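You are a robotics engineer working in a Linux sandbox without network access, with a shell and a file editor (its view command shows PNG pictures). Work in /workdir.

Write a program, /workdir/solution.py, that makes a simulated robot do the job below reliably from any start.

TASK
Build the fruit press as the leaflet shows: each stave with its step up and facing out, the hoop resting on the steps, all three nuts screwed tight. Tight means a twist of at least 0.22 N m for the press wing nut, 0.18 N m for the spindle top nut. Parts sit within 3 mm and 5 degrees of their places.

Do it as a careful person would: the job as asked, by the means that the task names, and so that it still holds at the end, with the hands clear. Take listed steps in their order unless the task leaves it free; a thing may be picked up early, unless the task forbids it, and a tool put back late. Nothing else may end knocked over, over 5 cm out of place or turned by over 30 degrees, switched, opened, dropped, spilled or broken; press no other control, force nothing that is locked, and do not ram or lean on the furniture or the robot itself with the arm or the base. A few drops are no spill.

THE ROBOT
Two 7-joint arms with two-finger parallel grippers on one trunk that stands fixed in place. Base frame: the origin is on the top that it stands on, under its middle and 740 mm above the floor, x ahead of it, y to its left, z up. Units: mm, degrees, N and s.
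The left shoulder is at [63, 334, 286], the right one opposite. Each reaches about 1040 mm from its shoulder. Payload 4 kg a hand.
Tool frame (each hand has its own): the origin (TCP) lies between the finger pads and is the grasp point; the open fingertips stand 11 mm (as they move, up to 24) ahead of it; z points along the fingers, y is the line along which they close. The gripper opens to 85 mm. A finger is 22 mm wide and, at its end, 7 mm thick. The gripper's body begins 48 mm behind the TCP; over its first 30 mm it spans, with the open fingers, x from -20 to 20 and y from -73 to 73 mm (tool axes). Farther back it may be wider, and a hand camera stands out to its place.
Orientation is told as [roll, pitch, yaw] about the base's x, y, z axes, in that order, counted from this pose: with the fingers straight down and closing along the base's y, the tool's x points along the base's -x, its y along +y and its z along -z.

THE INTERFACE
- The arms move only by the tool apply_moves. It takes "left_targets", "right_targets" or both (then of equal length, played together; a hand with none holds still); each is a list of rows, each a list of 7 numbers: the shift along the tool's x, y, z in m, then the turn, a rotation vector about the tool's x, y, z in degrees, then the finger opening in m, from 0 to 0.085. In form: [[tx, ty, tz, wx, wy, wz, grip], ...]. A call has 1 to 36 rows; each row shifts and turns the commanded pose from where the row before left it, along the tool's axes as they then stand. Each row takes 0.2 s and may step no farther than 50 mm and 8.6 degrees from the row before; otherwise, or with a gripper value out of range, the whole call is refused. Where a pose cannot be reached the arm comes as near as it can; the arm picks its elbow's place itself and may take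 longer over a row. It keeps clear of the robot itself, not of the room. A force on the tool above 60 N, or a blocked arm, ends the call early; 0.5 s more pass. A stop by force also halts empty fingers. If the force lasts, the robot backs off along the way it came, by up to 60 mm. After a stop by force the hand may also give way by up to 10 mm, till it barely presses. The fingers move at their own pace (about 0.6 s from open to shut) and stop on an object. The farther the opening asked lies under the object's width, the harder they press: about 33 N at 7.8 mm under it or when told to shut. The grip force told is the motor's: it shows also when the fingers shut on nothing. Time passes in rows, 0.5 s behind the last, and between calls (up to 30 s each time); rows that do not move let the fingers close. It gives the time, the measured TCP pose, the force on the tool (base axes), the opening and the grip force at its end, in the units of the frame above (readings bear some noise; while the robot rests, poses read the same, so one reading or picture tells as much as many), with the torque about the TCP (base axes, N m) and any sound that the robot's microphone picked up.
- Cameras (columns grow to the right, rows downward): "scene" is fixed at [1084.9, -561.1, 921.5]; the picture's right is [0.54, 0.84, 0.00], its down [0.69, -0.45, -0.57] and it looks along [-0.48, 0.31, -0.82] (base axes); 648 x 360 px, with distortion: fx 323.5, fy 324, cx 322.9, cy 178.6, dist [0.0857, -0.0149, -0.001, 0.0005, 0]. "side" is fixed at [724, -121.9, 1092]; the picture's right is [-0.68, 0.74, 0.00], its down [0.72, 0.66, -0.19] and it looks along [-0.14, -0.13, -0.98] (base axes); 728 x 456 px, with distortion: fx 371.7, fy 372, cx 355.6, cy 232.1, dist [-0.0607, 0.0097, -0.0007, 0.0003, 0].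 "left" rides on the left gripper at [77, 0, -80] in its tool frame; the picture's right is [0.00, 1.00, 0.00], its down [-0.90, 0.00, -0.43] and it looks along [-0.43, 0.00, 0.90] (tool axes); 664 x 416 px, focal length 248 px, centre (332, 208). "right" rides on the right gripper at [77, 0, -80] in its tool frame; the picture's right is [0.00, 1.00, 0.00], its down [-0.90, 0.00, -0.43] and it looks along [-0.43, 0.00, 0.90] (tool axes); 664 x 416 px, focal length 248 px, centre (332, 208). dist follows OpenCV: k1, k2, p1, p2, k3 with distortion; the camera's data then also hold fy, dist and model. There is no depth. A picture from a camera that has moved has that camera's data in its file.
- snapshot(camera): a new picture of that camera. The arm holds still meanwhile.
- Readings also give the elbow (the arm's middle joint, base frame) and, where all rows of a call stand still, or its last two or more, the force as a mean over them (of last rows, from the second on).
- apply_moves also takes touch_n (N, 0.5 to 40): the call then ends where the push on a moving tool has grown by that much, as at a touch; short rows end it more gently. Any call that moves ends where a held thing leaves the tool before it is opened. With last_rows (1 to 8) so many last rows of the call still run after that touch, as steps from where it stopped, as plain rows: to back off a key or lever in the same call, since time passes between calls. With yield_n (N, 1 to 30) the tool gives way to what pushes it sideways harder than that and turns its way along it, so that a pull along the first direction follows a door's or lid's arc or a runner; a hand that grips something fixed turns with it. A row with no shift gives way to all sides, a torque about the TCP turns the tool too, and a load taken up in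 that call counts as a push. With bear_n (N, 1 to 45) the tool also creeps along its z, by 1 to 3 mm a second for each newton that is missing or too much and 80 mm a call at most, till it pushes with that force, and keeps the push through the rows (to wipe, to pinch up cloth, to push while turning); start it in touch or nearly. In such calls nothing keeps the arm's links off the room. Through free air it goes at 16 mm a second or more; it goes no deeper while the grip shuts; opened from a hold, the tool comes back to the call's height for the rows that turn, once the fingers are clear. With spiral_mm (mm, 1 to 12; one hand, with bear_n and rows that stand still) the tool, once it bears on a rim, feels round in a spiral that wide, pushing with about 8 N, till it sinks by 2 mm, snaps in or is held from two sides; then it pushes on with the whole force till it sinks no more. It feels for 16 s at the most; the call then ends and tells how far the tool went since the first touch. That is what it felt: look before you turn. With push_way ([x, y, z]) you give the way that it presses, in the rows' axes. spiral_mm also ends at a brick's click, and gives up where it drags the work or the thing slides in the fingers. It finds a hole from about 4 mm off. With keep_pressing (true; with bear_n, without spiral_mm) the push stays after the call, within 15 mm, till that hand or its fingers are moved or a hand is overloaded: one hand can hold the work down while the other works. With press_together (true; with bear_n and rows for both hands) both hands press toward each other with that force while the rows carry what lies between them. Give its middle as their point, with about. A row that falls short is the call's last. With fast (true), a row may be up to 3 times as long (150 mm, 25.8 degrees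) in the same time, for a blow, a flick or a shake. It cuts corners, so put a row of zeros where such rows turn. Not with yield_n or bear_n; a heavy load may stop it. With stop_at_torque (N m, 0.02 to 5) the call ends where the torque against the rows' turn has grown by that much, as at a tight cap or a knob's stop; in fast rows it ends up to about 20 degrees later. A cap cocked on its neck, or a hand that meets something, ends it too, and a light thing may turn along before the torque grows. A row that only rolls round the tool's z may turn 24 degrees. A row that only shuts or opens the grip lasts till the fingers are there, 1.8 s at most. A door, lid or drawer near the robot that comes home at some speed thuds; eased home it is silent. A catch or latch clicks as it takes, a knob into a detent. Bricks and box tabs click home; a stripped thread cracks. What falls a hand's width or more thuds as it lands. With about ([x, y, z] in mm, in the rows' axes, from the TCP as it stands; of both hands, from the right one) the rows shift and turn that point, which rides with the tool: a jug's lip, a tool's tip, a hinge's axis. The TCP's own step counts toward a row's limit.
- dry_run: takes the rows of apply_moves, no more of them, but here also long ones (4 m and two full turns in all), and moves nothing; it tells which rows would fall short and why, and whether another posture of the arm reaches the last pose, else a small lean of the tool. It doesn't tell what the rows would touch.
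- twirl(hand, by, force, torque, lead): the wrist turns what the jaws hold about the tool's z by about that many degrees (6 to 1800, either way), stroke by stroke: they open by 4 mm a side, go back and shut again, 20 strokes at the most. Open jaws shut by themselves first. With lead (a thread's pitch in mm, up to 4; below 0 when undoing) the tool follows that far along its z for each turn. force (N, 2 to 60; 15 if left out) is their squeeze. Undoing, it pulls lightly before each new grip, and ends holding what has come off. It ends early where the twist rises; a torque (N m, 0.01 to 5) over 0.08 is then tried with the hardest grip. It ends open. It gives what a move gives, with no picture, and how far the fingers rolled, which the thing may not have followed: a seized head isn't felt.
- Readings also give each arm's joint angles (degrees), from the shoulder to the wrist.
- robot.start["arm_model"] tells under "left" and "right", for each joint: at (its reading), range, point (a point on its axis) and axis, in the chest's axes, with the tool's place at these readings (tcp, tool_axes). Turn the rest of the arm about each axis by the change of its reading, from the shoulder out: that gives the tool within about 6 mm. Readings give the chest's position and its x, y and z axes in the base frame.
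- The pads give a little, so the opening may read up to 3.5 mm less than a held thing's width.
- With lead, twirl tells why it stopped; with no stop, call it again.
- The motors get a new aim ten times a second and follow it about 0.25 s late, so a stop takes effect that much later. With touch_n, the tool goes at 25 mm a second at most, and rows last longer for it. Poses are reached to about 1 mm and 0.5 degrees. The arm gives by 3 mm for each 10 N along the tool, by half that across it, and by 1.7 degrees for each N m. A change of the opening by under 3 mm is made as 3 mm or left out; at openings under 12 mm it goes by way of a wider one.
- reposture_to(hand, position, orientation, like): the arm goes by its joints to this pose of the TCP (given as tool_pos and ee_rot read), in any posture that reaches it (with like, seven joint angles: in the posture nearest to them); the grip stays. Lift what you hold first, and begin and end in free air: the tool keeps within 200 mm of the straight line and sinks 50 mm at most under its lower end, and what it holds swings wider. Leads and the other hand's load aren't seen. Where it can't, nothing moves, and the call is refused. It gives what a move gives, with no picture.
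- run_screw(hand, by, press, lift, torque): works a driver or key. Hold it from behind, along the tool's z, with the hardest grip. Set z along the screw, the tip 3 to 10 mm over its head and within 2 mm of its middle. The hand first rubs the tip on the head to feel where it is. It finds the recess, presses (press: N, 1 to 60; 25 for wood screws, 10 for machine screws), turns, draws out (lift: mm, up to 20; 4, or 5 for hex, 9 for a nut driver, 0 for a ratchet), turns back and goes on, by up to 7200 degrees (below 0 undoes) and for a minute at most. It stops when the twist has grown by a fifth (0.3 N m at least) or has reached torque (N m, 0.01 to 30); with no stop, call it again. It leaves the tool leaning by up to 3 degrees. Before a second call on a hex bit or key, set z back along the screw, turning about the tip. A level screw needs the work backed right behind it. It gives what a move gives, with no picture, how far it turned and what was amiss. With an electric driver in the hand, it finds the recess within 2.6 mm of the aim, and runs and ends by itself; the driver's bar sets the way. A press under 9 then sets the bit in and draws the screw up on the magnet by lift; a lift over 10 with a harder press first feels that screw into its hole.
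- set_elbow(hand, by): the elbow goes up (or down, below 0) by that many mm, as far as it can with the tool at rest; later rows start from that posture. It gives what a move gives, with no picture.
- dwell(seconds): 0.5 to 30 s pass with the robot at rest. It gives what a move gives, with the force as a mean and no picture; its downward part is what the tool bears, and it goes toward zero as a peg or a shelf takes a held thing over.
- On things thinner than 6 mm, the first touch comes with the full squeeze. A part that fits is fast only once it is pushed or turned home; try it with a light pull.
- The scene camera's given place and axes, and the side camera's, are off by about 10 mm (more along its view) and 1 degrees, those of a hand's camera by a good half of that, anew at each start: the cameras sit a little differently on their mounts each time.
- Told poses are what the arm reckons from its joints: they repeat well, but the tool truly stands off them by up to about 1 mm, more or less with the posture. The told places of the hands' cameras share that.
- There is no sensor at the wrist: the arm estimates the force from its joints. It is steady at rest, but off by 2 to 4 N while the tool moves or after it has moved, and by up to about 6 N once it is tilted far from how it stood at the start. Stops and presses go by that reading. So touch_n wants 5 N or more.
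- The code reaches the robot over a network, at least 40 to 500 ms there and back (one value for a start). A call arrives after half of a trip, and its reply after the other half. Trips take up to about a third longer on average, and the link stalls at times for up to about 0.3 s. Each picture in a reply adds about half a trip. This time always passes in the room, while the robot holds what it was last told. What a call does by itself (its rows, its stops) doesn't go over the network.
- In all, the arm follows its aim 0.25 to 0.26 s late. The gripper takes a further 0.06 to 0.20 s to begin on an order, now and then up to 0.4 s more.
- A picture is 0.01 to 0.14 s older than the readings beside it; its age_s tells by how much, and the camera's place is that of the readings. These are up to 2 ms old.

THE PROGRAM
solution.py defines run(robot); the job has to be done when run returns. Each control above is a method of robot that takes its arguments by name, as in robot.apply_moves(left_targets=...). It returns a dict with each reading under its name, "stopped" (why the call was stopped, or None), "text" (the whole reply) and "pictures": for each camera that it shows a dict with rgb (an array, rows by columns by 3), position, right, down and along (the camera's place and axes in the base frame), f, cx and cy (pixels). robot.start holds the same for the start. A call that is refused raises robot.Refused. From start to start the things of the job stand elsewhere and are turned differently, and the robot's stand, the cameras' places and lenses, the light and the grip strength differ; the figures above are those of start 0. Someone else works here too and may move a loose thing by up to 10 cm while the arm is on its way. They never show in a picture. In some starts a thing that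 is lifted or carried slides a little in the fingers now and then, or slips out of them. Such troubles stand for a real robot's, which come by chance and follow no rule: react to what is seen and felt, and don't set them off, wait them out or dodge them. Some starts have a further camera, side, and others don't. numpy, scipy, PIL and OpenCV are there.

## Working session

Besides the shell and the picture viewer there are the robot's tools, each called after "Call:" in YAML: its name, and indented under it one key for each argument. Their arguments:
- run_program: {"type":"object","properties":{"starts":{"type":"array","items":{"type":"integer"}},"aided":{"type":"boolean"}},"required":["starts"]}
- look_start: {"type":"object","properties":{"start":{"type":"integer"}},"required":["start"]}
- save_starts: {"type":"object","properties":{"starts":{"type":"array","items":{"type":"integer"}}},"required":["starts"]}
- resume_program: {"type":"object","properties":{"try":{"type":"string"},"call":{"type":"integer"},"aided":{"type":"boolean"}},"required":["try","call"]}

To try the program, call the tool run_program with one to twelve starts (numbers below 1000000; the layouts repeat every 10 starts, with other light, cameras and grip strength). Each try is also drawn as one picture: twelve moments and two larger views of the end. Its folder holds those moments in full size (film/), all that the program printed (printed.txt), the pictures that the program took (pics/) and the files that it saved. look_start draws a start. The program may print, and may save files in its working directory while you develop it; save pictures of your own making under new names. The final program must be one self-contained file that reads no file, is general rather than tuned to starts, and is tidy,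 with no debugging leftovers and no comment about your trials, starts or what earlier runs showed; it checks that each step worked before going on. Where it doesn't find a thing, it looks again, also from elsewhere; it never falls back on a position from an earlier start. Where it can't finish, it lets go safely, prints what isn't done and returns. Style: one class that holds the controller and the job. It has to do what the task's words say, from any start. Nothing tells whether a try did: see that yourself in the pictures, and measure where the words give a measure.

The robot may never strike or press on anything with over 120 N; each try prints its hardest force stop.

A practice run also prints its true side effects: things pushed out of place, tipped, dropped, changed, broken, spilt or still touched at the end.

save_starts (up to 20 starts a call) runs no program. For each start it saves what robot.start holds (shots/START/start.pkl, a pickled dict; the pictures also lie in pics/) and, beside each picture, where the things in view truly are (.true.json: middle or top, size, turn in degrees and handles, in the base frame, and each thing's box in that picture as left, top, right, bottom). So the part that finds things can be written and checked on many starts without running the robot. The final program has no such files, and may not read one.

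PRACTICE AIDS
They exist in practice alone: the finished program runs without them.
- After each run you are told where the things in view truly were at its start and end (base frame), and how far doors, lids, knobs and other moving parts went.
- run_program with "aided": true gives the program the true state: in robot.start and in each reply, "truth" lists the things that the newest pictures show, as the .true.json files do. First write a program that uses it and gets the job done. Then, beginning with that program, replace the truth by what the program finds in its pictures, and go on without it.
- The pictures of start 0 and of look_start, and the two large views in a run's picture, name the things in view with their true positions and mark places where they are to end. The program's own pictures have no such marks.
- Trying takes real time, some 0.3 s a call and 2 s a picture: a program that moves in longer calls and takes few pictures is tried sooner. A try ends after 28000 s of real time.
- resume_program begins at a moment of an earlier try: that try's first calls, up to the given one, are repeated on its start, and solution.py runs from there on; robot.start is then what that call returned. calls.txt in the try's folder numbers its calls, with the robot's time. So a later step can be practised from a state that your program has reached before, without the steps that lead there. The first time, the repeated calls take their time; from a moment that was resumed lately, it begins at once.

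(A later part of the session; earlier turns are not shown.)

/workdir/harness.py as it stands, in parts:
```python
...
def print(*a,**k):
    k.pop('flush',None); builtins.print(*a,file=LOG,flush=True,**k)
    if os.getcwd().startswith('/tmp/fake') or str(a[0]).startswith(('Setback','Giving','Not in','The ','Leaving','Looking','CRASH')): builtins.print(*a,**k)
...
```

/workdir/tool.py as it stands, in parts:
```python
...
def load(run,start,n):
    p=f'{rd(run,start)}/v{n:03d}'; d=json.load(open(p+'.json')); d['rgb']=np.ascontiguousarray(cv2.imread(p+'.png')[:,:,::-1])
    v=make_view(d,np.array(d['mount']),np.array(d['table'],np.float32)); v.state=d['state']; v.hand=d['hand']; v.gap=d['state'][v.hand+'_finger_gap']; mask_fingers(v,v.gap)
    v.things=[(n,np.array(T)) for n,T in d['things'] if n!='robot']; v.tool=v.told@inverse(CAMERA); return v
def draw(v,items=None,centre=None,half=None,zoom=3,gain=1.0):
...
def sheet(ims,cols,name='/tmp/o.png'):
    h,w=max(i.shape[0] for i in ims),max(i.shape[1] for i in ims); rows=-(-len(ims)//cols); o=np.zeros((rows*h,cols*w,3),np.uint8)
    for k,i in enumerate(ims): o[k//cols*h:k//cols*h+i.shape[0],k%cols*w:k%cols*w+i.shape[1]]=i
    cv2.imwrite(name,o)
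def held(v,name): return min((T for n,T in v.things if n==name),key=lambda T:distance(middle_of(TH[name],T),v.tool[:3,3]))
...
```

```bash
cd /workdir && cat lg.sh && cat /tmp/p1.py && cat tool.py && ls runs | tail -14
```

```text
#!/bin/bash
# lg.sh RUN START [sed range | word after ==== ] [width]
f=/workdir/runs/$(printf %03d $1)_start$2/log.txt; r="${3:-1,\$}"
if [[ "$r" =~ ^[a-z] ]]; then r="$(grep -n "==== $r" $f | head -1 | cut -d: -f1),\$"; fi
sed -n "${r}p" $f | sed -e 's/stopped in row \([0-9]*\).*got/touch row \1/' -e "s/{'[a-z]*_targets': //" -e 's/  */ /g' -e 's/\[ /[/g' -e 's/ \]/]/g' | cut -c1-${4:-200}
import re
def sub(f,a,b):
    s=open('/workdir/src/'+f).read(); assert s.count(a)==1,(f,a,s.count(a)); open('/workdir/src/'+f,'w').write(s.replace(a,b))
def func(f,name,new,indent=''):
    s=open('/workdir/src/'+f).read()
    m=re.search(r'^'+indent+r'def '+name+r'\(.*?(?=\n\n+'+(indent+r'(?:def |# -|@)' if indent else r'\S')+r'|\Z)',s,re.S|re.M); assert m,name
    open('/workdir/src/'+f,'w').write(s[:m.start()]+new.strip('\n')+s[m.end():] + ('\n' if m.end()==len(s) else ''))
def meth(name,new): func('e_control.py',name,new,'    ')
"""offline helpers for the logged pictures"""
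import sys, json, os, types, numpy as np, cv2, glob
S=types.ModuleType('S'); exec(compile(''.join(open(f).read() for f in sorted(glob.glob('/workdir/src/[a-y]_*.py'))),'src','exec'),S.__dict__)
globals().update({k:v for k,v in vars(S).items() if not k.startswith('__')})
np.set_printoptions(precision=1,suppress=True,linewidth=200)
def show(T): return 'None' if T is None else f'{np.round(T[:3,3],1).tolist()} rpy {np.round(Rotation.from_matrix(T[:3,:3]).as_euler("xyz",degrees=True),1).tolist()}'
def delta(A,B): return f'{np.round((B-A)[:3,3],1).tolist()} {np.round(rotation_vector(B@inverse(A)),1).tolist()}'
_f=make_fixtures(); TH={t.name:t for t in [*_f,make_ring(),make_stave(_f[1],RACK_SLOTS[0]),make_hoop(),make_plunger(),make_beam(_f[1]),make_wing_nut(82),make_bar(),make_top_nut()]}
def rd(run,start): return f'/workdir/runs/{run:03d}_start{start}'
def load(run,start,n):
    p=f'{rd(run,start)}/v{n:03d}'; d=json.load(open(p+'.json')); d['rgb']=np.ascontiguousarray(cv2.imread(p+'.png')[:,:,::-1])
    v=make_view(d,np.array(d['mount']),np.array(d['table'],np.float32)); v.state=d['state']; v.hand=d['hand']; v.gap=d['state'][v.hand+'_finger_gap']; mask_fingers(v,v.gap)
    v.things=[(n,np.array(T)) for n,T in d['things'] if n!='robot']; v.tool=v.told@inverse(CAMERA); return v
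def draw(v,items=None,centre=None,half=None,zoom=3,gain=1.0):
    items=[(TH[n].shape,T) for n,T in v.things] if items is None else items
    H,W=v.rgb.shape[:2]; x0,y0,x1,y1=0,0,W,H
    if centre is not None:
        c=project(v,np.array(centre,float)) if len(centre)==3 else np.array(centre); hx,hy=(half,half) if np.isscalar(half) else half
        x0,y0=int(np.clip(c[0]-hx,0,W-2*hx)),int(np.clip(c[1]-hy,0,H-2*hy)); x1,y1=x0+2*hx,y0+2*hy
    im=cv2.resize(np.clip(v.rgb[y0:y1,x0:x1,::-1]*gain,0,255).astype(np.uint8),None,fx=zoom,fy=zoom,interpolation=cv2.INTER_CUBIC)
    for i,(s,T) in enumerate(items):
        P,_=visible_edges(s,T,v.pose[:3,3],[o for j,o in enumerate(items) if j!=i] if len(items)>3 else ()); px=project(v,place(T,P))
        for p in px[in_sight(v,px)] if len(px) else (): cv2.circle(im,tuple(np.int32((p+.5-(x0,y0))*zoom)),1 if zoom>1.5 else 0,[(0,255,0),(255,0,255),(255,255,0)][i%3 if len(items)<4 else 0],-1)
    return im
def sheet(ims,cols,name='/tmp/o.png'):
    h,w=max(i.shape[0] for i in ims),max(i.shape[1] for i in ims); rows=-(-len(ims)//cols); o=np.zeros((rows*h,cols*w,3),np.uint8)
    for k,i in enumerate(ims): o[k//cols*h:k//cols*h+i.shape[0],k%cols*w:k%cols*w+i.shape[1]]=i
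    cv2.imwrite(name,o)
def held(v,name): return min((T for n,T in v.things if n==name),key=lambda T:distance(middle_of(TH[name],T),v.tool[:3,3]))
import re
def episodes(run,start,name):
    """per hold: picture numbers of the check_holds, and the log lines"""
    out=[]; cur=None; last=None
    for l in open(rd(run,start)+'/log.txt'):
        if l.startswith('PLAN'):
            cur=Record(name=' '.join(l.split()[1:3]).replace(' right','').replace(' left',''),plan=l,views=[],lines=[]); out.append(cur)
        m=re.search(r'snap v(\d+)',l)
        if m: last=int(m.group(1))
        if cur:
            cur.lines.append(l)
            if 'check_hold' in l and l.startswith('      '): cur.views.append(last)
    return [e for e in out if e.name==name and e.views]
def tool_of(line):
    a=[np.array(x.split(),float) for x in re.findall(r'\[([-\d. ]+)\]',line.split(' at ')[1])[:2]]
    return shift(*a[0])@turn(Z,a[1][2])@turn(Y,a[1][1])@turn(X,a[1][0])@DOWN
021_start46
021_start47
021_start48
021_start49
022_start50
022_start51
022_start52
022_start53
022_start54
022_start55
022_start56
022_start57
022_start58
022_start59
```

```bash
cd /workdir && for s in 50 51 52 53 54 55 56 57 58 59; do echo "== $s: $(grep -h -E '^(LOWERED|LANDED)' runs/022_start$s/log.txt | awk '{ if ($1=="LOWERED") {n=$2; c=$5; ok=$3} else {n=$2$3; c=$6; ok=$4}; printf "%s:%s%s ", substr(n,1,5), c, (ok=="True"?"":"!") }')"; done
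```

```text
== 50: ring:3 stave:5 stave:1 stave:1 stave:1 stave:1 stave:1 stave:1 stave:1 stave:1 stave:1 hoop:1 plung:11 beam:1 wingn:2 wingn:2 bar:1 topnu:2 
== 51: ring:13 stave:2 stave:1 stave:1 stave:1 stave:3 stave:2 stave:1 stave:9 stave:1 stave:1 hoop:1 plung:51 beam:2 wingn:2 wingn:2 bar:64! bar:25 topnu:6 
== 52: ring:2 stave:1 stave:26 stave:1 stave:2 stave:1 stave:5 stave:1 stave:2 stave:1 stave:1 hoop:1 plung:1 beam:1 wingn:2 wingn:2 bar:1 
== 53: ring:3 stave:1 stave:1 stave:1 stave:1 stave:1 stave:1 stave:1 stave:3 stave:1 stave:1 hoop:1 plung:1 beam:3 wingn:2 wingn:2 bar:28 topnu:2 
== 54: ring:2 stave:1 stave:2 stave:1 stave:1 stave:1 stave:1 stave:1 stave:1 stave:1 stave:1 hoop:1 plung:1 beam:1 wingn:4 wingn:2 bar:1 topnu:8! topnu:8 
== 55: ring:2 stave:1 stave:1 stave:1 stave:1 stave:1 stave:1 stave:1 stave:1 stave:1 stave:1 hoop:1 plung:1 beam:3 wingn:2 wingn:2 bar:1 
== 56: ring:2 stave:1 stave:1 stave:1 stave:2 stave:31 stave:2 stave:1 stave:1 stave:1 stave:3 hoop:1 plung:1 beam:1 wingn:2 wingn:2 bar:15 topnu:2 
== 57: ring:2 stave:1 stave:1 stave:2 stave:1 stave:17 stave:1 stave:7 stave:1 stave:29 stave:57! stave:1 hoop:1 plung:1 beam:1 wingn:2 wingn:2 bar:11 topnu:2 
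== 58: ring:2 stave:1 stave:1 stave:1 stave:1 stave:1 stave:1 stave:1 stave:1 stave:1 stave:1 hoop:1 plung:1 beam:1 wingn:2 
== 59: ring:3 stave:2 stave:1 stave:1 stave:11 stave:1 stave:1 stave:1 stave:1 stave:1 stave:1 hoop:1 plung:1 beam:1 wingn:2 wingn:2 bar:77! bar:1 
```

```bash
cd /workdir && n=$(grep -n "==== bar" runs/022_start51/log.txt | head -1 | cut -d: -f1); ./lg.sh 22 51 "$n,$((n+135))p" 170 | grep -v -E "refit base|align bar|snap" | sed -e 's/ gap .*//' | cut -c1-150
```

```text
sed: -e expression #1, char 11: extra characters after command
```

```bash
cd /workdir && n=$(grep -n "==== bar" runs/022_start51/log.txt | head -1 | cut -d: -f1); ./lg.sh 22 51 "$n,$((n+150))" 170 | grep -v -E "refit base|align bar|match " | sed -e 's/ gap .*//' | cut -c1-140
```

```text
==== bar: call 684, t1708.8, real 3319 s, cpu 445 s, 254 MB
#685 t1713.2 r peek.travel 16 at [283.1 -349.1 134.3] [-21.6 29.9 -37.2] F [0.2 -2.2 -0.4] Tz -0.15
#686 t1714.5 r travel.set_fingers 1 at [283.1 -349.2 134.5] [-21.6 29.9 -37.1] F [0.1 -2.1 -0.7] Tz -0.14
#687 snap v170
#688 t1718.2 r peek.travel 12 at [218.2 -464.9 111.] [-36.5 36.4 -132.1] F [-1.3 -1.8 -0.8] Tz -0.01
#689 snap v171
 recognise bar 0.59 n444 by [-0.3, -0.3, 1.9] [-1.0, 0.7, -0.6]
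EXAMINED bar True [196.9, -352.6, 8.0] rpy [-0.0, 0.0, -9.0]
PLAN bar right final False score -16.4 w27.6 grip [0.0, 21.0, 27.9] rpy [0.0, -45.0, -90.0] tilt 45->45 to [379.3, 59.1, 0.0] rpy [0.0, 0.0,
#690 t1725.7 r travel.set_fingers 1 at [219.2 -464.9 110.7] [-36.3 36.4 -131.8] F [-0.9 -1.9 -0.9] Tz 0.03
#691 t1730.4 r approach.travel 20 at [194.4 -375.5 90.] [0. -45.1 81.1] F [-0.7 -3.3 -0.3] Tz 0.19
#692 snap v172
 approach bar 0.55 n654 by [0.1, 0.0, -0.9] [-1.8, 0.2, 0.4]
 refit bar 0.38 n231 by [-0.3, -0.9, -0.1] [-0.2, 0.7, 1.5]
#693 t1733.8 r fetch.grasp 4 10 at [194.9 -375.6 35.1] [1. -45. 82.2] F [-0.2 -2.3 0.5] Tz 0.28
#694 t1735.0 r squeeze.set_fingers 1 at [195. -375.6 35.2] [1. -45. 82.2] F [0.1 -2.2 0.9] Tz 0.27
#695 t1736.0 r advance.fetch 2 at [194.6 -376. 65.5] [0.9 -44.7 82.1] F [-0.4 -2.7 -3.3] Tz 0.06
#696 snap v173
 check_hold bar 0.57 n172 by [0.1, -0.1, -0.4] [-0.3, -0.6, 0.2]
#697 t1738.4 r travel.withdraw 3 at [199.1 -386. 150.3] [0.9 -44.6 82.2] F [-0.2 -2.8 -3.6] Tz 0.13
#698 t1740.3 r travel.withdraw 3 at [199.1 -386.4 249.8] [0.9 -44.6 82.2] F [-0.4 -1.7 -2.5] Tz 0.0
#699 t1742.3 r travel.withdraw 3 at [198.4 -386. 339.6] [0.9 -44.7 82.1] F [-0.2 -2.3 -3.9] Tz 0.06
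#700 t1747.7 r travel.withdraw 10 at [388. -565.5 399.3] [0.1 0. 145.4] F [0.1 -0.4 -1.] Tz 0.08
#701 t1755.1 r set_down.travel 28 at [355.5 58.5 57.9] [1. -45.6 -0.9] F [0. -1. -0.9] Tz 0.28
#702 snap v174
 check_hold bar 0.56 n172 by [-0.0, 0.2, 0.6] [0.1, 0.1, 0.1]
 refit rack 0.47 n30 by [-0.3, -0.1, 0.0] [0.0, 0.0, 0.0]
#703 t1757.8 r advance.set_down 2 6 at [355.2 58.4 27.5] [1. -45.6 -0.9] F [0.7 -0.2 1.] Tz 0.29
 >> ["touch row 2"]
#704 t1758.9 r let_go.set_fingers 1 at [355.3 58.4 27.5] [1. -45.6 -0.9] F [1.1 0. 0.7] Tz 0.28
#705 t1760.1 r let_go.rise 2 at [354.9 57.8 67.8] [1.1 -45.6 -0.9] F [1.4 0.8 -2.4] Tz -0.02
#706 t1764.6 r peek.travel 16 at [355. 39.1 155.] [3.7 12.6 -118.6] F [-0.5 -0.8 -1.5] Tz 0.15
#707 t1765.9 r travel.set_fingers 1 at [354.9 39.2 154.7] [3.7 12.5 -118.5] F [-0.6 -0.7 -1.5] Tz 0.15
#708 snap v175
#709 t1770.0 r peek.travel 13 at [386.6 4.2 147.3] [-15. -13.6 144.6] F [-0.5 -1.3 -1.] Tz 0.11
#710 snap v176
 recognise bar 0.59 n473 by [1.0, -1.1, -0.9] [-0.1, 1.2, -1.0]
EXAMINED bar True [379.8, 57.9, 0.0] rpy [-0.0, 0.0, -91.0]
PLAN bar right final True score 2.9 w27.6 grip [0.0, 0.0, 25.9] rpy [0.0, 0.0, 180.0] tilt 0->0 to [559.3, -160.9, 230.5] rpy [0.0, 0.0, 0.3
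#711 t1777.0 r travel.set_fingers 1 at [386.5 4.4 147.2] [-15. -13.5 144.3] F [-0.9 -2.3 -0.5] Tz 0.16
#712 t1779.3 r approach.travel 8 at [378. 57.3 80.4] [0. -0.3 89.1] F [-0.6 -2.4 -1.6] Tz 0.14
#713 snap v177
 approach bar 0.57 n702 by [-0.1, -0.0, -1.2] [0.2, 0.8, -0.0]
 refit bar 0.52 n229 by [-0.1, -0.5, -0.0] [0.3, 0.1, 0.1]
#714 t1782.5 r fetch.grasp 4 10 at [378. 56.8 26.4] [0. -0.3 89.3] F [-0.2 -1.9 1.1] Tz 0.19
#715 t1783.8 r squeeze.set_fingers 1 at [378.2 56.7 26.3] [0. -0.3 89.3] F [-0.1 -1.4 1.3] Tz 0.21
#716 t1785.0 r advance.fetch 2 at [378.3 56.8 56.6] [0. -0.4 89.3] F [0.2 -1.2 -2.] Tz -0.03
#717 snap v178
 check_hold bar 0.39 n177 by [0.2, -0.4, -0.5] [-1.9, -0.2, -0.1]
#718 t1790.1 r fit_in.travel 20 at [559.8 -161. 302.6] [0.2 -1.7 -179.6] F [0.6 -1.5 -0.7] Tz 0.01
#719 snap v179
 check_hold bar 0.42 n176 by [0.7, -0.4, 0.2] [-0.3, -2.0, -0.0]
 slid? 0.50 in tool [1.6, 0.4, -0.2] [-0.3, 4.6, 0.1]
#720 t1791.9 r advance.fit_in 2 at [562.1 -160.8 290.7] [-0.1 -6.4 -179.5] F [-0.6 -1.6 0.] Tz 0.05
#721 snap v180
 check_hold bar 0.51 n175 by [0.2, -0.3, 0.3] [-0.1, -0.3, 0.0]
#722 t1795.4 r press.press 12 7 at [563. -160.9 269.7] [-0.3 -6.5 -179.5] F [1.4 -1.4 -0.8] Tz 0.17
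 >> ["touch row 11"]
#723 t1796.9 r press.press 4 11 at [564.1 -160.9 263.4] [-0.3 -6.3 -179.6] F [5.2 -0.5 1.1] Tz 0.22
#724 t1797.8 r press.press 1 11 at [564.1 -161.1 261.6] [-0.3 -6.1 -179.8] F [3.2 -2.5 10.6] Tz 0.08
 PRESSED bar to 4.8 off aim [0.3 -0.1 -6.9] grip [1.6, -0.4, -0.4] rpy [0.3, -6.7, -0.2]
#725 t1798.7 r lower.lower 1 at [564.1 -161.1 261.5] [-0.3 -6.2 -179.9] F [5.6 -1.3 0.2] Tz 0.03
#726 snap v181
 check_hold bar 0.45 n171 by [-0.2, 0.1, -0.0] [0.1, -0.1, -0.0]
#727 t1800.7 r press.press 9 7 at [564. -160.9 261.5] [0.2 -6.6 -178.9] F [0.9 -1.8 -0.3] Tz 0.13
 >> ["touch row 3"]
#728 t1802.2 r press.press 4 11 at [563.6 -161. 261.2] [0.2 -5.9 -177.4] F [-4.5 -2.3 9.4] Tz -0.43
 PRESSED bar to 4.4 off aim [-0.3 -0.2 -6.4] grip [1.9, -0.3, -0.4] rpy [0.2, -6.8, -0.2]
#729 t1803.1 r lower.lower 1 at [563.8 -161. 261.1] [0.2 -6.4 -177.1] F [-0.7 -0.5 -2.6] Tz -0.32
#730 snap v182
 check_hold bar 0.43 n169 by [0.7, 0.1, -0.2] [0.2, -2.6, -0.5]
#731 t1805.9 r press.press 9 7 at [565.2 -161. 262.] [0.1 -9.6 -179.8] F [-0.1 -1.2 -0.5] Tz 0.27
 >> ["touch row 7"]
#732 t1807.7 r press.press 4 11 at [565.2 -161. 262.] [0.2 -9.4 179.9] F [-0.3 -1.3 0.] Tz 0.18
 >> ["touch row 4"]
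 PRESSED bar to 5.1 off aim [-0.1 -0.2 -0.2] grip [2.4, -0.3, -0.5] rpy [0.2, -9.4, -0.7]
#733 t1808.5 r lower.lower 1 at [565.6 -161.2 266.8] [0.2 -9.5 179.6] F [-3.9 -2.7 -3.2] Tz -0.06
#734 snap v183
 check_hold bar 0.27 n178 by [-0.2, 0.4, -0.1] [0.3, -0.2, 0.7]
 slid? 0.39 in tool [-0.1, -0.4, -5.0] [0.1, 0.7, -0.8]
#735 t1811.1 r press.press 9 7 at [565.1 -160.9 260.8] [0.6 -9.4 -179.6] F [2.3 -2.9 0.5] Tz 0.15
 >> ["touch row 7"]
#736 t1812.9 r press.press 4 11 at [565. -161. 260.5] [0.5 -9.1 -179.5] F [3.1 -3.2 0.4] Tz 0.13
 >> ["touch row 4"]
 PRESSED bar to 8.5 off aim [1.7 0.7 -0.3] grip [1.9, -0.0, 4.5] rpy [-0.1, -10.1, 0.1]
#737 t1813.7 r lower.lower 1 at [565.1 -160.9 260.6] [0.7 -9.4 -179.6] F [4.8 -1.3 -10.8] Tz -0.11
#738 snap v184
 check_hold bar 0.30 n165 by [-0.0, -0.0, 0.6] [-0.0, 0.4, -0.5]
 slid? 0.43 in tool [-1.8, -0.0, 4.6] [0.0, -5.9, 0.3]
#739 t1816.1 r press.press 8 7 at [562.5 -161.1 264.5] [0.6 -3.9 -176.4] F [2.5 -1.7 -3.2] Tz 0.02
 >> ["touch row 6"]
#740 t1817.6 r press.press 4 11 at [562.4 -161.1 264.3] [0.6 -3.7 -176.4] F [-0.1 -2.3 6.8] Tz 0.01
#741 t1818.4 r press.press 1 11 at [562.6 -160.9 263.] [0.6 -3.6 -176.5] F [-1.2 -1.9 10.4] Tz 0.01
 PRESSED bar to 6.5 off aim [0.2 -0.3 -8.6] grip [1.8, -0.0, -0.1] rpy [-0.1, -4.2, -0.3]
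#742 t1819.3 r lower.lower 1 at [562.7 -160.9 262.8] [0.6 -3.9 -176.5] F [0.9 -0.9 0.4] Tz 0.02
#743 snap v185
 check_hold bar 0.41 n172 by [0.0, 0.1, -0.3] [0.1, -0.4, -0.1]
 slid? 0.46 in tool [1.8, -0.4, 0.3] [0.4, 5.1, 0.5]
#744 t1822.4 r press.press 9 7 at [564.7 -161.2 261.2] [0.6 -8.8 179.8] F [1.2 -1.6 0.9] Tz 0.13
 >> ["touch row 9"]
#745 t1823.8 r press.press 4 11 at [564.5 -161.3 261.] [0.4 -8.5 179.7] F [-1.4 -0.8 10.4] Tz 0.19
 PRESSED bar to 4.1 off aim [-0.2 -1.2 -6.2] grip [2.3, 0.2, -0.4] rpy [-0.4, -9.3, -0.7]
#746 t1824.7 r lower.lower 1 at [564.6 -161.3 260.9] [0.4 -8.6 179.8] F [1.2 0.6 -0.3] Tz 0.25
#747 snap v186
 check_hold bar 0.45 n166 by [-0.2, 0.2, -0.4] [0.1, -0.1, -0.3]
#748 t1827.0 r press.press 9 7 at [566. -160.6 267.8] [0.9 -9. -178.] F [-1.1 -1.7 -0.5] Tz 0.09
 >> ["touch row 6"]
#749 t1828.8 r press.press 4 11 at [566. -160.6 267.8] [0.9 -9. -178.] F [-1. -1.2 -0.2] Tz 0.07
 >> ["touch row 4"]
 PRESSED bar to 10.6 off aim [0.2 0.8 -0.3] grip [2.5, 0.2, -0.8] rpy [-0.6, -9.4, -1.0]
#750 t1829.7 r lower.lower 1 at [566.7 -159.7 275.5] [0.9 -9. -178.] F [0.4 -0.7 -1.2] Tz -0.12
#751 snap v187
 check_hold bar 0.47 n172 by [-0.3, -0.3, -0.4] [-0.2, 0.1, 0.2]
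#752 t1832.2 r press.press 9 7 at [564.7 -158.5 269.4] [0.9 -9. -175.6] F [0.4 -0.9 0.4] Tz 0.14
 >> ["touch row 6"]
#753 t1834.2 r press.press 4 11 at [564.8 -158.5 269.4] [0.9 -9. -175.6] F [0. -0.6 -0.1] Tz 0.11
 >> ["touch row 4"]
 PRESSED bar to 11.8 off aim [0.6 -0.5 -0.6] grip [2.7, 0.1, -1.2] rpy [-0.4, -9.2, -0.8]
#754 t1835.0 r lower.lower 1 at [564.3 -158.7 276.6] [0.9 -9. -175.6] F [-0.4 -1.5 -2.4] Tz -0.13
#755 snap v188
 check_hold bar 0.49 n175 by [0.1, 0.1, 0.1] [0.1, 0.3, 0.1]
#756 t1837.2 r press.press 9 7 at [563.1 -159. 269.7] [0.6 -8.6 179.5] F [-0.9 -1.1 1.] Tz -0.01
 >> ["touch row 5"]
```

```bash
cd /workdir && export OMP_NUM_THREADS=1 && cat > t37.py <<'E'
from tool import *
ims=[]
for run,s,ns in ((22,51,(178,179,180,184)),):
    for n in ns:
        v=load(run,s,n); T=held(v,'bar')
        ims.append(draw(v,[],T[:3,3],(110,70),3)); ims.append(draw(v,[(TH['bar'].shape,T)],T[:3,3],(110,70),3))
sheet(ims,2)
E
python t37.py
```

```text
(no output)
```

View /tmp/o.png

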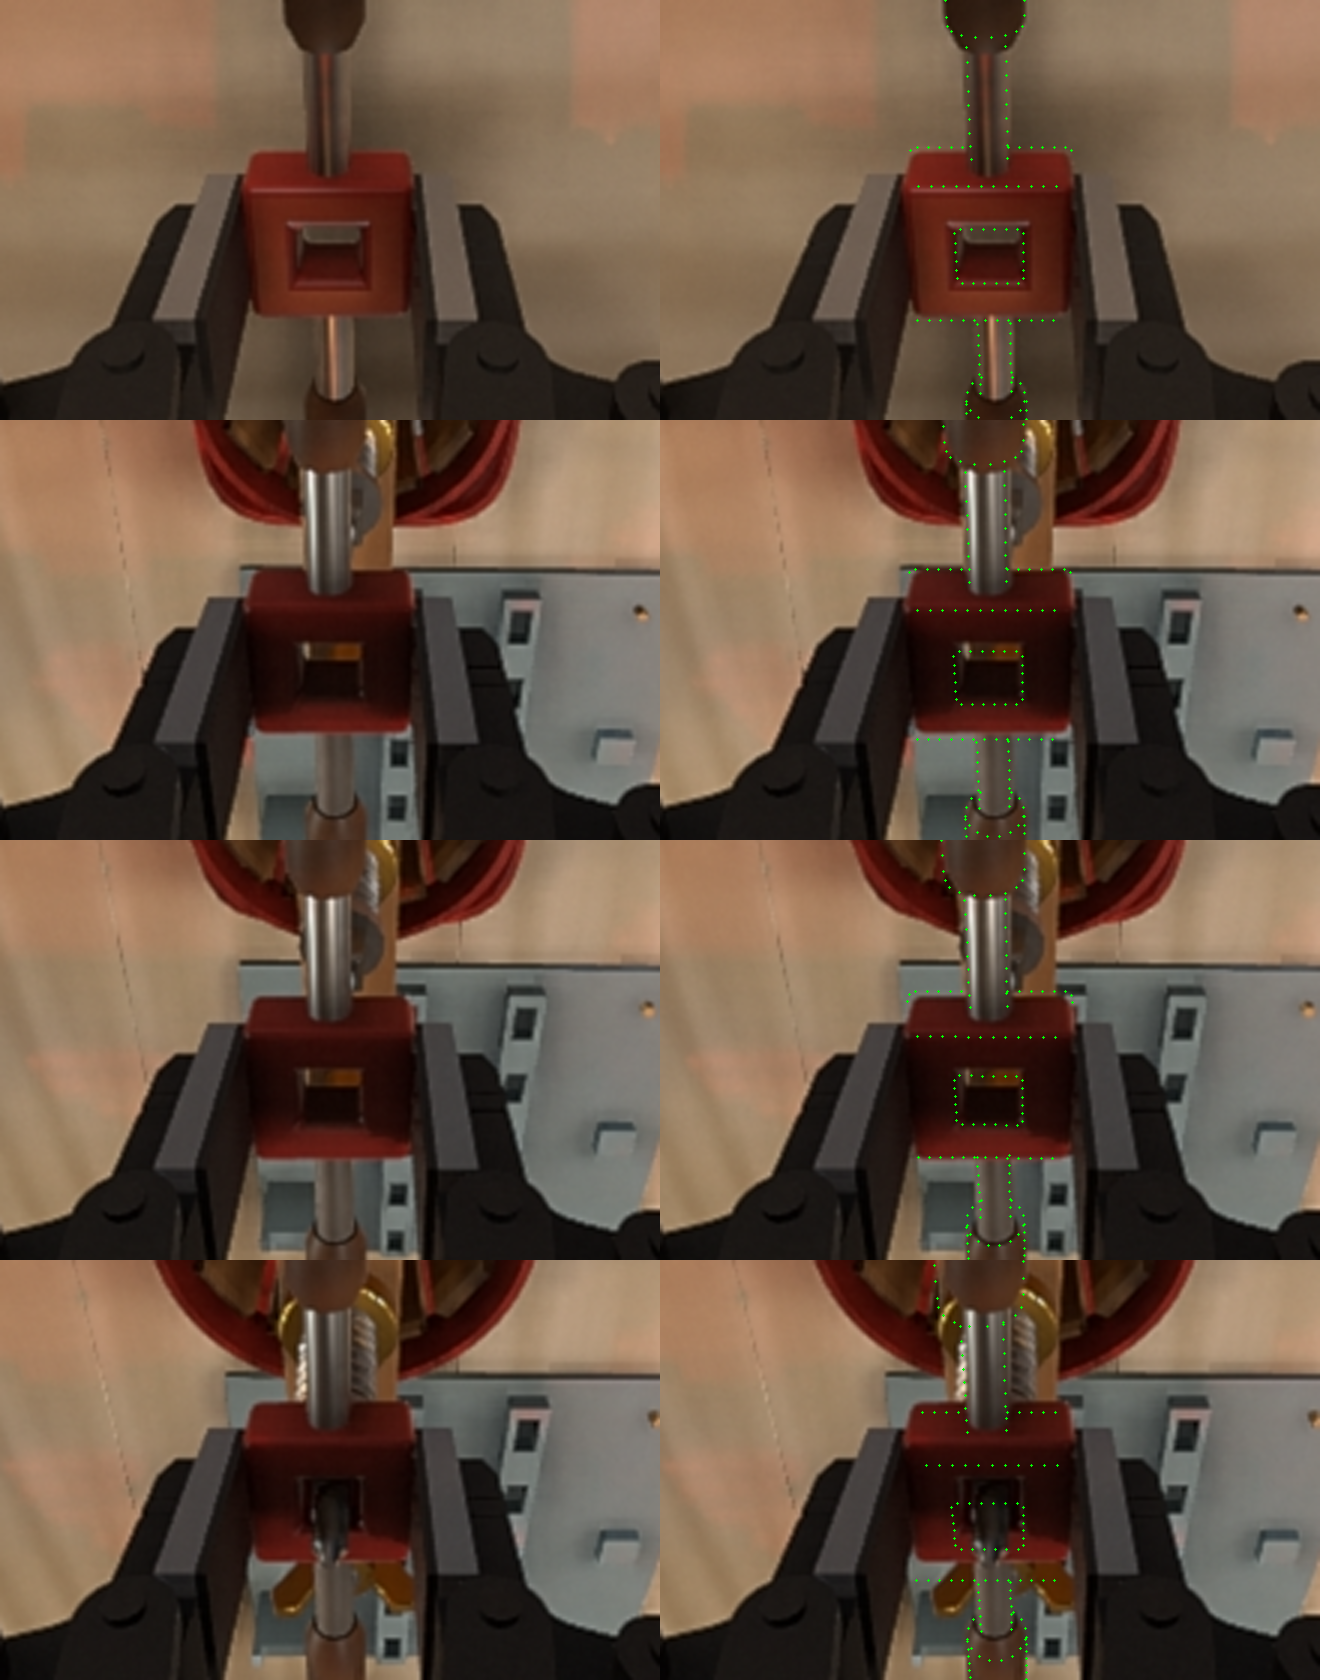

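```bash
cd /workdir && cat > t38.py <<'E'
import re,sys
for s in range(50,60):
    L=open(f'runs/022_start{s}/log.txt').read().split('\n'); cur=[]
    for l in L:
        if l.startswith('PLAN'): cur=[l]
        else: cur.append(l)
        if l.startswith('LOWERED') and int(l.split()[4])>=9 and 'bar' not in l:
            print('=====',s,l); print(cur[0][:130]); k=0
            for x in cur:
                if 'snap v' in x: snap=x.split()[-1]
                if 'check_hold' in x or 'slid?' in x or 'PRESSED' in x:
                    k+=1
                    if k<11: print('   ',snap if 'check_hold' in x else '    ',x.strip()[:110])
E
python t38.py
```

```text
===== 50 LOWERED plunger True calls 11 [1.6, 1.5, 0.4] [-0.1, -0.8, -0.2]
PLAN plunger right final True score 1.9 w26 grip [0.0, 0.0, 97.0] rpy [0.0, 0.0, 0.0] tilt 0->0 to [558.4, -174.4, 30.0] rpy [0.0,
    v083 check_hold plunger 0.50 n162 by [0.1, -1.1, 0.1] [-0.6, -0.1, -0.0]
    v084 check_hold plunger 0.58 n160 by [-0.2, 0.3, -0.1] [0.1, 0.1, -0.0]
    v085 check_hold plunger 0.56 n162 by [0.2, -0.3, 0.7] [-0.2, -0.1, 0.0]
         PRESSED plunger to 13.8 off aim [ 2.4 -1.4 -4.6] grip [2.2, 0.0, 0.9] rpy [-0.1, -0.2, -0.0]
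    v086 check_hold plunger 0.25 n84 by [-0.5, -2.6, -0.1] [-1.4, 0.4, 0.0]
         slid? 0.39 in tool [-14.2, 1.0, 0.9] [-0.6, -8.5, -0.0]
         PRESSED plunger to 14.9 off aim [ 1.7 -1.2  0.4] grip [1.9, 0.0, -1.4] rpy [0.5, 8.3, 0.1]
    v087 check_hold plunger 0.32 n81 by [3.7, 0.5, 1.3] [0.3, -2.2, -0.0]
         PRESSED plunger to 0.4 off aim [ 2.3 -1.5 -2.1] grip [1.8, -0.0, -0.1] rpy [1.1, 6.2, 0.1]
===== 51 LOWERED ring True calls 13 [1.3, 0.1, 0.4] [-0.3, -0.3, 0.0]
PLAN ring right final True score -1.2 w24.5 grip [-17.5, 48.1, 30.1] rpy [0.0, -18.0, -153.0] tilt 18->18 to [560.0, -165.4, 30.0]
    v013 check_hold ring 0.55 n490 by [-0.1, 0.3, 0.1] [0.4, -0.2, -0.1]
    v014 check_hold ring 0.66 n491 by [0.3, -0.1, 0.5] [-0.1, -0.2, -0.1]
    v015 check_hold ring 0.66 n491 by [0.2, -0.0, -0.2] [-0.0, 0.0, 0.0]
         PRESSED ring to 17.4 off aim [ 0.4 -1.1 -0.8] grip [-1.1, -0.4, 0.0] rpy [0.4, 0.4, -0.3]
    v016 check_hold ring 0.25 n477 by [0.0, -0.4, -0.8] [-0.8, 0.5, -0.1]
         slid? 0.58 in tool [-2.5, 0.4, -2.6] [-1.3, -6.4, 0.6]
         PRESSED ring to 4.2 off aim [ 1.   0.1 -0.2] grip [-2.2, -0.1, 1.8] rpy [1.7, 6.8, -0.8]
    v017 check_hold ring 0.71 n472 by [-0.6, -0.4, 0.8] [-1.8, 2.3, -1.0]
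         PRESSED ring to 0.4 off aim [ 0.8  0.3 -2.2] grip [-3.7, -0.0, 2.6] rpy [1.6, 9.7, -1.9]
===== 51 LOWERED stave True calls 9 [-0.3, 0.4, -0.5] [-0.0, 0.0, 0.1]
PLAN stave right final True score 1.4 w12 grip [-4.3, 0.0, 81.9] rpy [0.0, -8.0, 0.0] tilt 8->8 to [608.6, -179.4, 30.0] rpy [0.0,
    v055 check_hold stave 0.39 n93 by [-0.0, 0.4, 0.3] [0.3, 0.0, -0.1]
    v056 check_hold stave 0.45 n111 by [-0.3, -1.5, -1.0] [-1.1, 0.2, 0.2]
         slid? 0.51 in tool [1.1, -0.2, 2.2] [0.1, 0.6, 0.0]
    v057 check_hold stave 0.59 n115 by [0.3, -0.1, -0.5] [0.0, -0.0, -0.0]
         PRESSED stave to 16.3 off aim [ 1.6 -0.3 -0.4] grip [-0.3, 0.3, -1.8] rpy [0.2, -0.3, -0.2]
    v058 check_hold stave 0.58 n115 by [-0.2, -0.1, 0.3] [-0.1, 0.2, -0.0]
         PRESSED stave to 16.4 off aim [ 1.5 -0.2 -0.5] grip [-0.3, 0.3, -1.6] rpy [0.3, -0.4, -0.2]
    v059 check_hold stave 0.59 n115 by [0.0, -0.0, 0.2] [0.0, 0.0, -0.0]
         PRESSED stave to -0.5 off aim [ 0.6  0.3 -1.6] grip [-0.3, 0.4, -1.3] rpy [0.3, -0.4, -0.3]
===== 51 LOWERED plunger True calls 51 [7.3, 2.3, -1.8] [-0.0, -1.4, 0.2]
PLAN plunger right final True score 1.9 w26 grip [0.0, 0.0, 97.0] rpy [0.0, 0.0, 0.0] tilt 0->0 to [560.5, -166.0, 30.0] rpy [0.0,
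    v087 check_hold plunger 0.50 n160 by [-0.4, 0.5, 0.1] [0.3, 0.2, -0.0]
    v088 check_hold plunger 0.57 n160 by [1.2, -0.3, -0.1] [-0.1, -0.6, 0.0]
    v089 check_hold plunger 0.54 n159 by [0.2, 0.1, 0.2] [-0.0, 0.1, 0.0]
         PRESSED plunger to 12.4 off aim [ 5.7 -2.2 -3.6] grip [0.7, -0.0, 0.5] rpy [0.6, -0.5, -0.0]
    v090 check_hold plunger 0.30 n80 by [-6.2, -3.2, -0.4] [-1.9, 3.7, 0.0]
         slid? 0.36 in tool [-11.0, 0.0, 0.5] [-0.1, -6.6, -0.0]
         PRESSED plunger to 16.8 off aim [ 4.7 -2.1  0.4] grip [0.4, 0.1, -0.7] rpy [0.7, 6.2, 0.1]
    v091 check_hold plunger 0.33 n79 by [0.6, -0.4, 0.5] [-0.2, -0.3, -0.0]
         PRESSED plunger to 17.1 off aim [ 5.4 -2.4  0.5] grip [0.3, 0.0, -0.2] rpy [1.1, 5.9, 0.1]
    v092 check_hold plunger 0.33 n79 by [-0.4, -0.5, 0.0] [-0.3, 0.3, 0.0]
===== 52 LOWERED stave True calls 26 [-0.6, -0.1, 0.3] [-0.1, -0.3, -0.3]
PLAN stave right final True score 1.7 w12 grip [0.7, 0.0, 82.4] rpy [0.0, -16.0, 180.0] tilt 16->16 to [569.8, -139.1, 30.0] rpy [
    v023 check_hold stave 0.45 n104 by [1.5, 0.5, -0.4] [0.3, -1.1, 0.1]
    v024 check_hold stave 0.49 n120 by [2.4, -0.1, 1.0] [0.0, -1.5, 0.0]
    v025 check_hold stave 0.43 n120 by [-0.2, 0.4, 0.9] [-0.2, 0.3, -0.1]
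         PRESSED stave to 16.7 off aim [-0.9  1.1  0.1] grip [0.9, -0.5, 1.1] rpy [-0.3, 0.1, 0.1]
    v026 check_hold stave 0.47 n119 by [-0.2, -0.3, -0.9] [-0.2, 0.1, -0.1]
         PRESSED stave to 16.4 off aim [-1.1  1.1 -0.2] grip [0.6, -0.4, 0.3] rpy [-0.5, 0.0, 0.0]
    v027 check_hold stave 0.50 n119 by [-0.1, 0.1, -0.3] [0.0, 0.0, -0.1]
         PRESSED stave to 17.0 off aim [-1.4  1.6  0.5] grip [0.5, -0.5, 0.0] rpy [-0.5, -0.0, -0.0]
    v028 check_hold stave 0.47 n120 by [0.3, -0.6, 0.4] [0.1, -0.2, 0.1]
         PRESSED stave to 16.0 off aim [-0.7  1.4 -0.1] grip [0.7, 0.3, 0.4] rpy [-0.4, 0.2, -0.0]
===== 56 LOWERED stave True calls 31 [2.3, 1.4, -0.6] [0.1, -0.2, -0.5]
PLAN stave left final True score 2.4 w12 grip [0.0, 0.0, 90.5] rpy [0.0, 0.0, 0.0] tilt 0->0 to [317.8, 142.5, 30.0] rpy [0.0, 0.0
    v048 check_hold stave 0.42 n113 by [0.4, 0.4, -0.5] [0.1, -0.3, 0.2]
    v049 check_hold stave 0.49 n116 by [-0.5, 0.7, 0.1] [0.4, 0.2, 0.2]
    v050 check_hold stave 0.46 n82 by [0.1, -0.1, 0.1] [-0.1, -0.1, 0.0]
         slid? 0.50 in tool [3.2, 0.4, 0.1] [-0.3, 2.0, 0.1]
         PRESSED stave to 15.7 off aim [ 0.8 -0.5 -0.3] grip [0.8, 0.2, -0.8] rpy [-0.0, -2.2, 0.4]
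    v051 check_hold stave 0.49 n83 by [0.6, -0.3, -0.3] [-0.2, -0.2, -0.0]
         PRESSED stave to 15.3 off aim [ 1.  -0.1 -0.4] grip [0.9, -0.2, -1.1] rpy [0.2, -2.1, 0.3]
    v052 check_hold stave 0.47 n83 by [0.8, 2.6, 0.1] [1.6, -0.5, -0.1]
         PRESSED stave to 15.0 off aim [ 0.9 -0.4 -0.3] grip [0.8, -0.1, -1.0] rpy [0.4, -3.7, 0.2]
    v053 check_hold stave 0.47 n85 by [-0.4, -1.9, 0.3] [-1.2, 0.2, 0.1]
===== 57 LOWERED stave True calls 17 [2.1, 0.7, -0.1] [0.4, -0.0, -0.1]
PLAN stave right final True score 1.6 w12 grip [0.0, 0.0, 90.5] rpy [0.0, 0.0, 0.0] tilt 0->0 to [528.4, -136.6, 30.0] rpy [0.0, 0
    v038 check_hold stave 0.41 n125 by [0.4, 0.5, 0.1] [0.1, -0.2, 0.0]
    v039 check_hold stave 0.33 n114 by [-0.1, 0.7, -0.3] [0.0, -0.2, 0.3]
         slid? 0.40 in tool [4.5, -0.6, 0.6] [-0.1, 2.9, -0.2]
    v040 check_hold stave 0.45 n83 by [-0.9, -0.3, 0.4] [-0.1, 0.6, -0.0]
         PRESSED stave to 16.1 off aim [-0.9  1.3  0.1] grip [1.2, 0.4, -0.5] rpy [0.1, -2.3, 0.2]
    v041 check_hold stave 0.49 n82 by [-0.4, 0.3, -0.3] [0.2, 0.2, 0.0]
         PRESSED stave to 16.2 off aim [-1.2  0.9  0. ] grip [1.2, 0.4, -0.8] rpy [-0.2, -2.1, 0.2]
    v042 check_hold stave 0.53 n95 by [0.1, 0.7, 0.5] [0.4, -0.1, 0.2]
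         PRESSED stave to 17.0 off aim [-0.4  1.3 -0.2] grip [1.3, 0.5, -0.3] rpy [-0.5, -2.4, 0.4]
    v043 check_hold stave 0.51 n80 by [-0.0, -1.5, -0.3] [-1.0, -0.0, 0.0]
===== 57 LOWERED stave True calls 29 [1.3, -0.6, -0.4] [-0.1, -0.1, -0.1]
PLAN stave right final True score 1.7 w12 grip [0.0, 0.0, 90.5] rpy [0.0, 0.0, 180.0] tilt 0->0 to [514.5, -217.9, 30.0] rpy [0.0,
    v063 check_hold stave 0.44 n119 by [-1.2, 0.4, 0.3] [0.3, 0.7, -0.3]
    v064 check_hold stave 0.43 n120 by [0.4, -0.4, -0.2] [-0.2, -0.3, -0.2]
    v065 check_hold stave 0.41 n86 by [0.7, 0.2, -0.3] [0.0, -0.3, -0.0]
         slid? 0.45 in tool [3.7, -1.1, 0.0] [0.5, 2.4, 0.0]
         PRESSED stave to 16.9 off aim [ 1.   1.3 -0.4] grip [-1.0, 0.1, 0.1] rpy [-0.9, -2.1, -0.5]
    v066 check_hold stave 0.44 n89 by [0.4, -0.9, 0.3] [-0.5, -0.3, -0.3]
         PRESSED stave to 17.3 off aim [ 0.7  1.6 -0.3] grip [-1.0, -0.0, 0.3] rpy [-0.7, -2.7, -0.8]
    v067 check_hold stave 0.47 n87 by [-0.2, 0.2, -0.2] [0.1, 0.2, -0.2]
         PRESSED stave to 17.2 off aim [ 1.   1.8 -0.1] grip [-1.0, 0.1, 0.2] rpy [-0.7, -2.4, -1.0]
    v068 check_hold stave 0.50 n88 by [0.3, 0.1, -0.1] [-0.1, -0.1, -0.0]
===== 57 LOWERED stave False calls 57 [8.0, 1.7, 21.7] [0.4, -0.9, -0.3]
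PLAN stave right final True score 0.3 w12 grip [0.0, 0.0, 97.5] rpy [0.0, 0.0, 180.0] tilt 0->0 to [573.2, -227.6, 30.0] rpy [0.0,
    v075 check_hold stave 0.43 n125 by [-0.1, 0.2, -0.9] [-0.0, -0.0, 0.0]
    v076 check_hold stave 0.47 n126 by [-0.2, 0.4, 0.5] [0.2, 0.0, -0.2]
    v077 check_hold stave 0.43 n72 by [1.0, 0.6, -0.0] [0.4, -0.5, -0.2]
         slid? 0.51 in tool [4.6, -0.4, -0.4] [0.3, 2.7, 0.1]
         PRESSED stave to 14.2 off aim [ 5.4 -0.  -5.6] grip [0.8, 0.3, -0.1] rpy [-0.4, -2.8, -0.2]
    v078 check_hold stave 0.32 n47 by [-1.1, -0.8, 0.2] [-0.4, 0.7, -0.1]
         slid? 0.36 in tool [-6.6, 0.3, 1.0] [-0.0, -3.9, 0.1]
         PRESSED stave to 15.1 off aim [6.2 0.1 0. ] grip [0.8, 0.1, -1.1] rpy [-0.4, 1.1, -0.4]
    v079 check_hold stave 0.45 n58 by [-1.9, -0.8, 0.3] [-0.3, 1.2, 0.0]
         PRESSED stave to 15.2 off aim [5.8 0.4 0.1] grip [0.8, -0.2, -0.8] rpy [-0.6, 2.3, -0.4]
===== 59 LOWERED stave True calls 11 [-1.9, 0.2, -0.3] [0.1, 0.1, 0.1]
PLAN stave left final True score 2.5 w12 grip [0.0, 0.0, 90.5] rpy [0.0, 0.0, 180.0] tilt 0->0 to [358.4, 180.0, 30.0] rpy [0.0, 0
    v033 check_hold stave 0.53 n120 by [-0.3, -0.3, -0.3] [-0.1, 0.2, -0.2]
    v034 check_hold stave 0.51 n122 by [-0.9, -0.1, 0.8] [-0.3, 0.5, -0.0]
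    v035 check_hold stave 0.49 n85 by [-0.3, -0.1, -0.3] [-0.1, 0.2, 0.0]
         slid? 0.56 in tool [4.6, -0.7, 0.0] [0.5, 2.9, -0.1]
         PRESSED stave to 16.5 off aim [ 0.2  0.2 -0.2] grip [-0.6, -0.4, -0.4] rpy [-0.8, -3.2, -0.1]
    v036 check_hold stave 0.52 n86 by [0.8, -0.4, -0.4] [0.0, -0.4, 0.1]
         PRESSED stave to 16.0 off aim [ 0.4 -0.1 -0.1] grip [-0.6, -0.0, -0.8] rpy [-0.8, -2.8, -0.0]
    v037 check_hold stave 0.51 n86 by [0.8, 0.4, 0.0] [0.2, -0.5, -0.0]
         PRESSED stave to -0.3 off aim [ 0.5  0.4 -1.7] grip [-0.6, -0.2, -0.8] rpy [-0.7, -2.3, -0.1]
```

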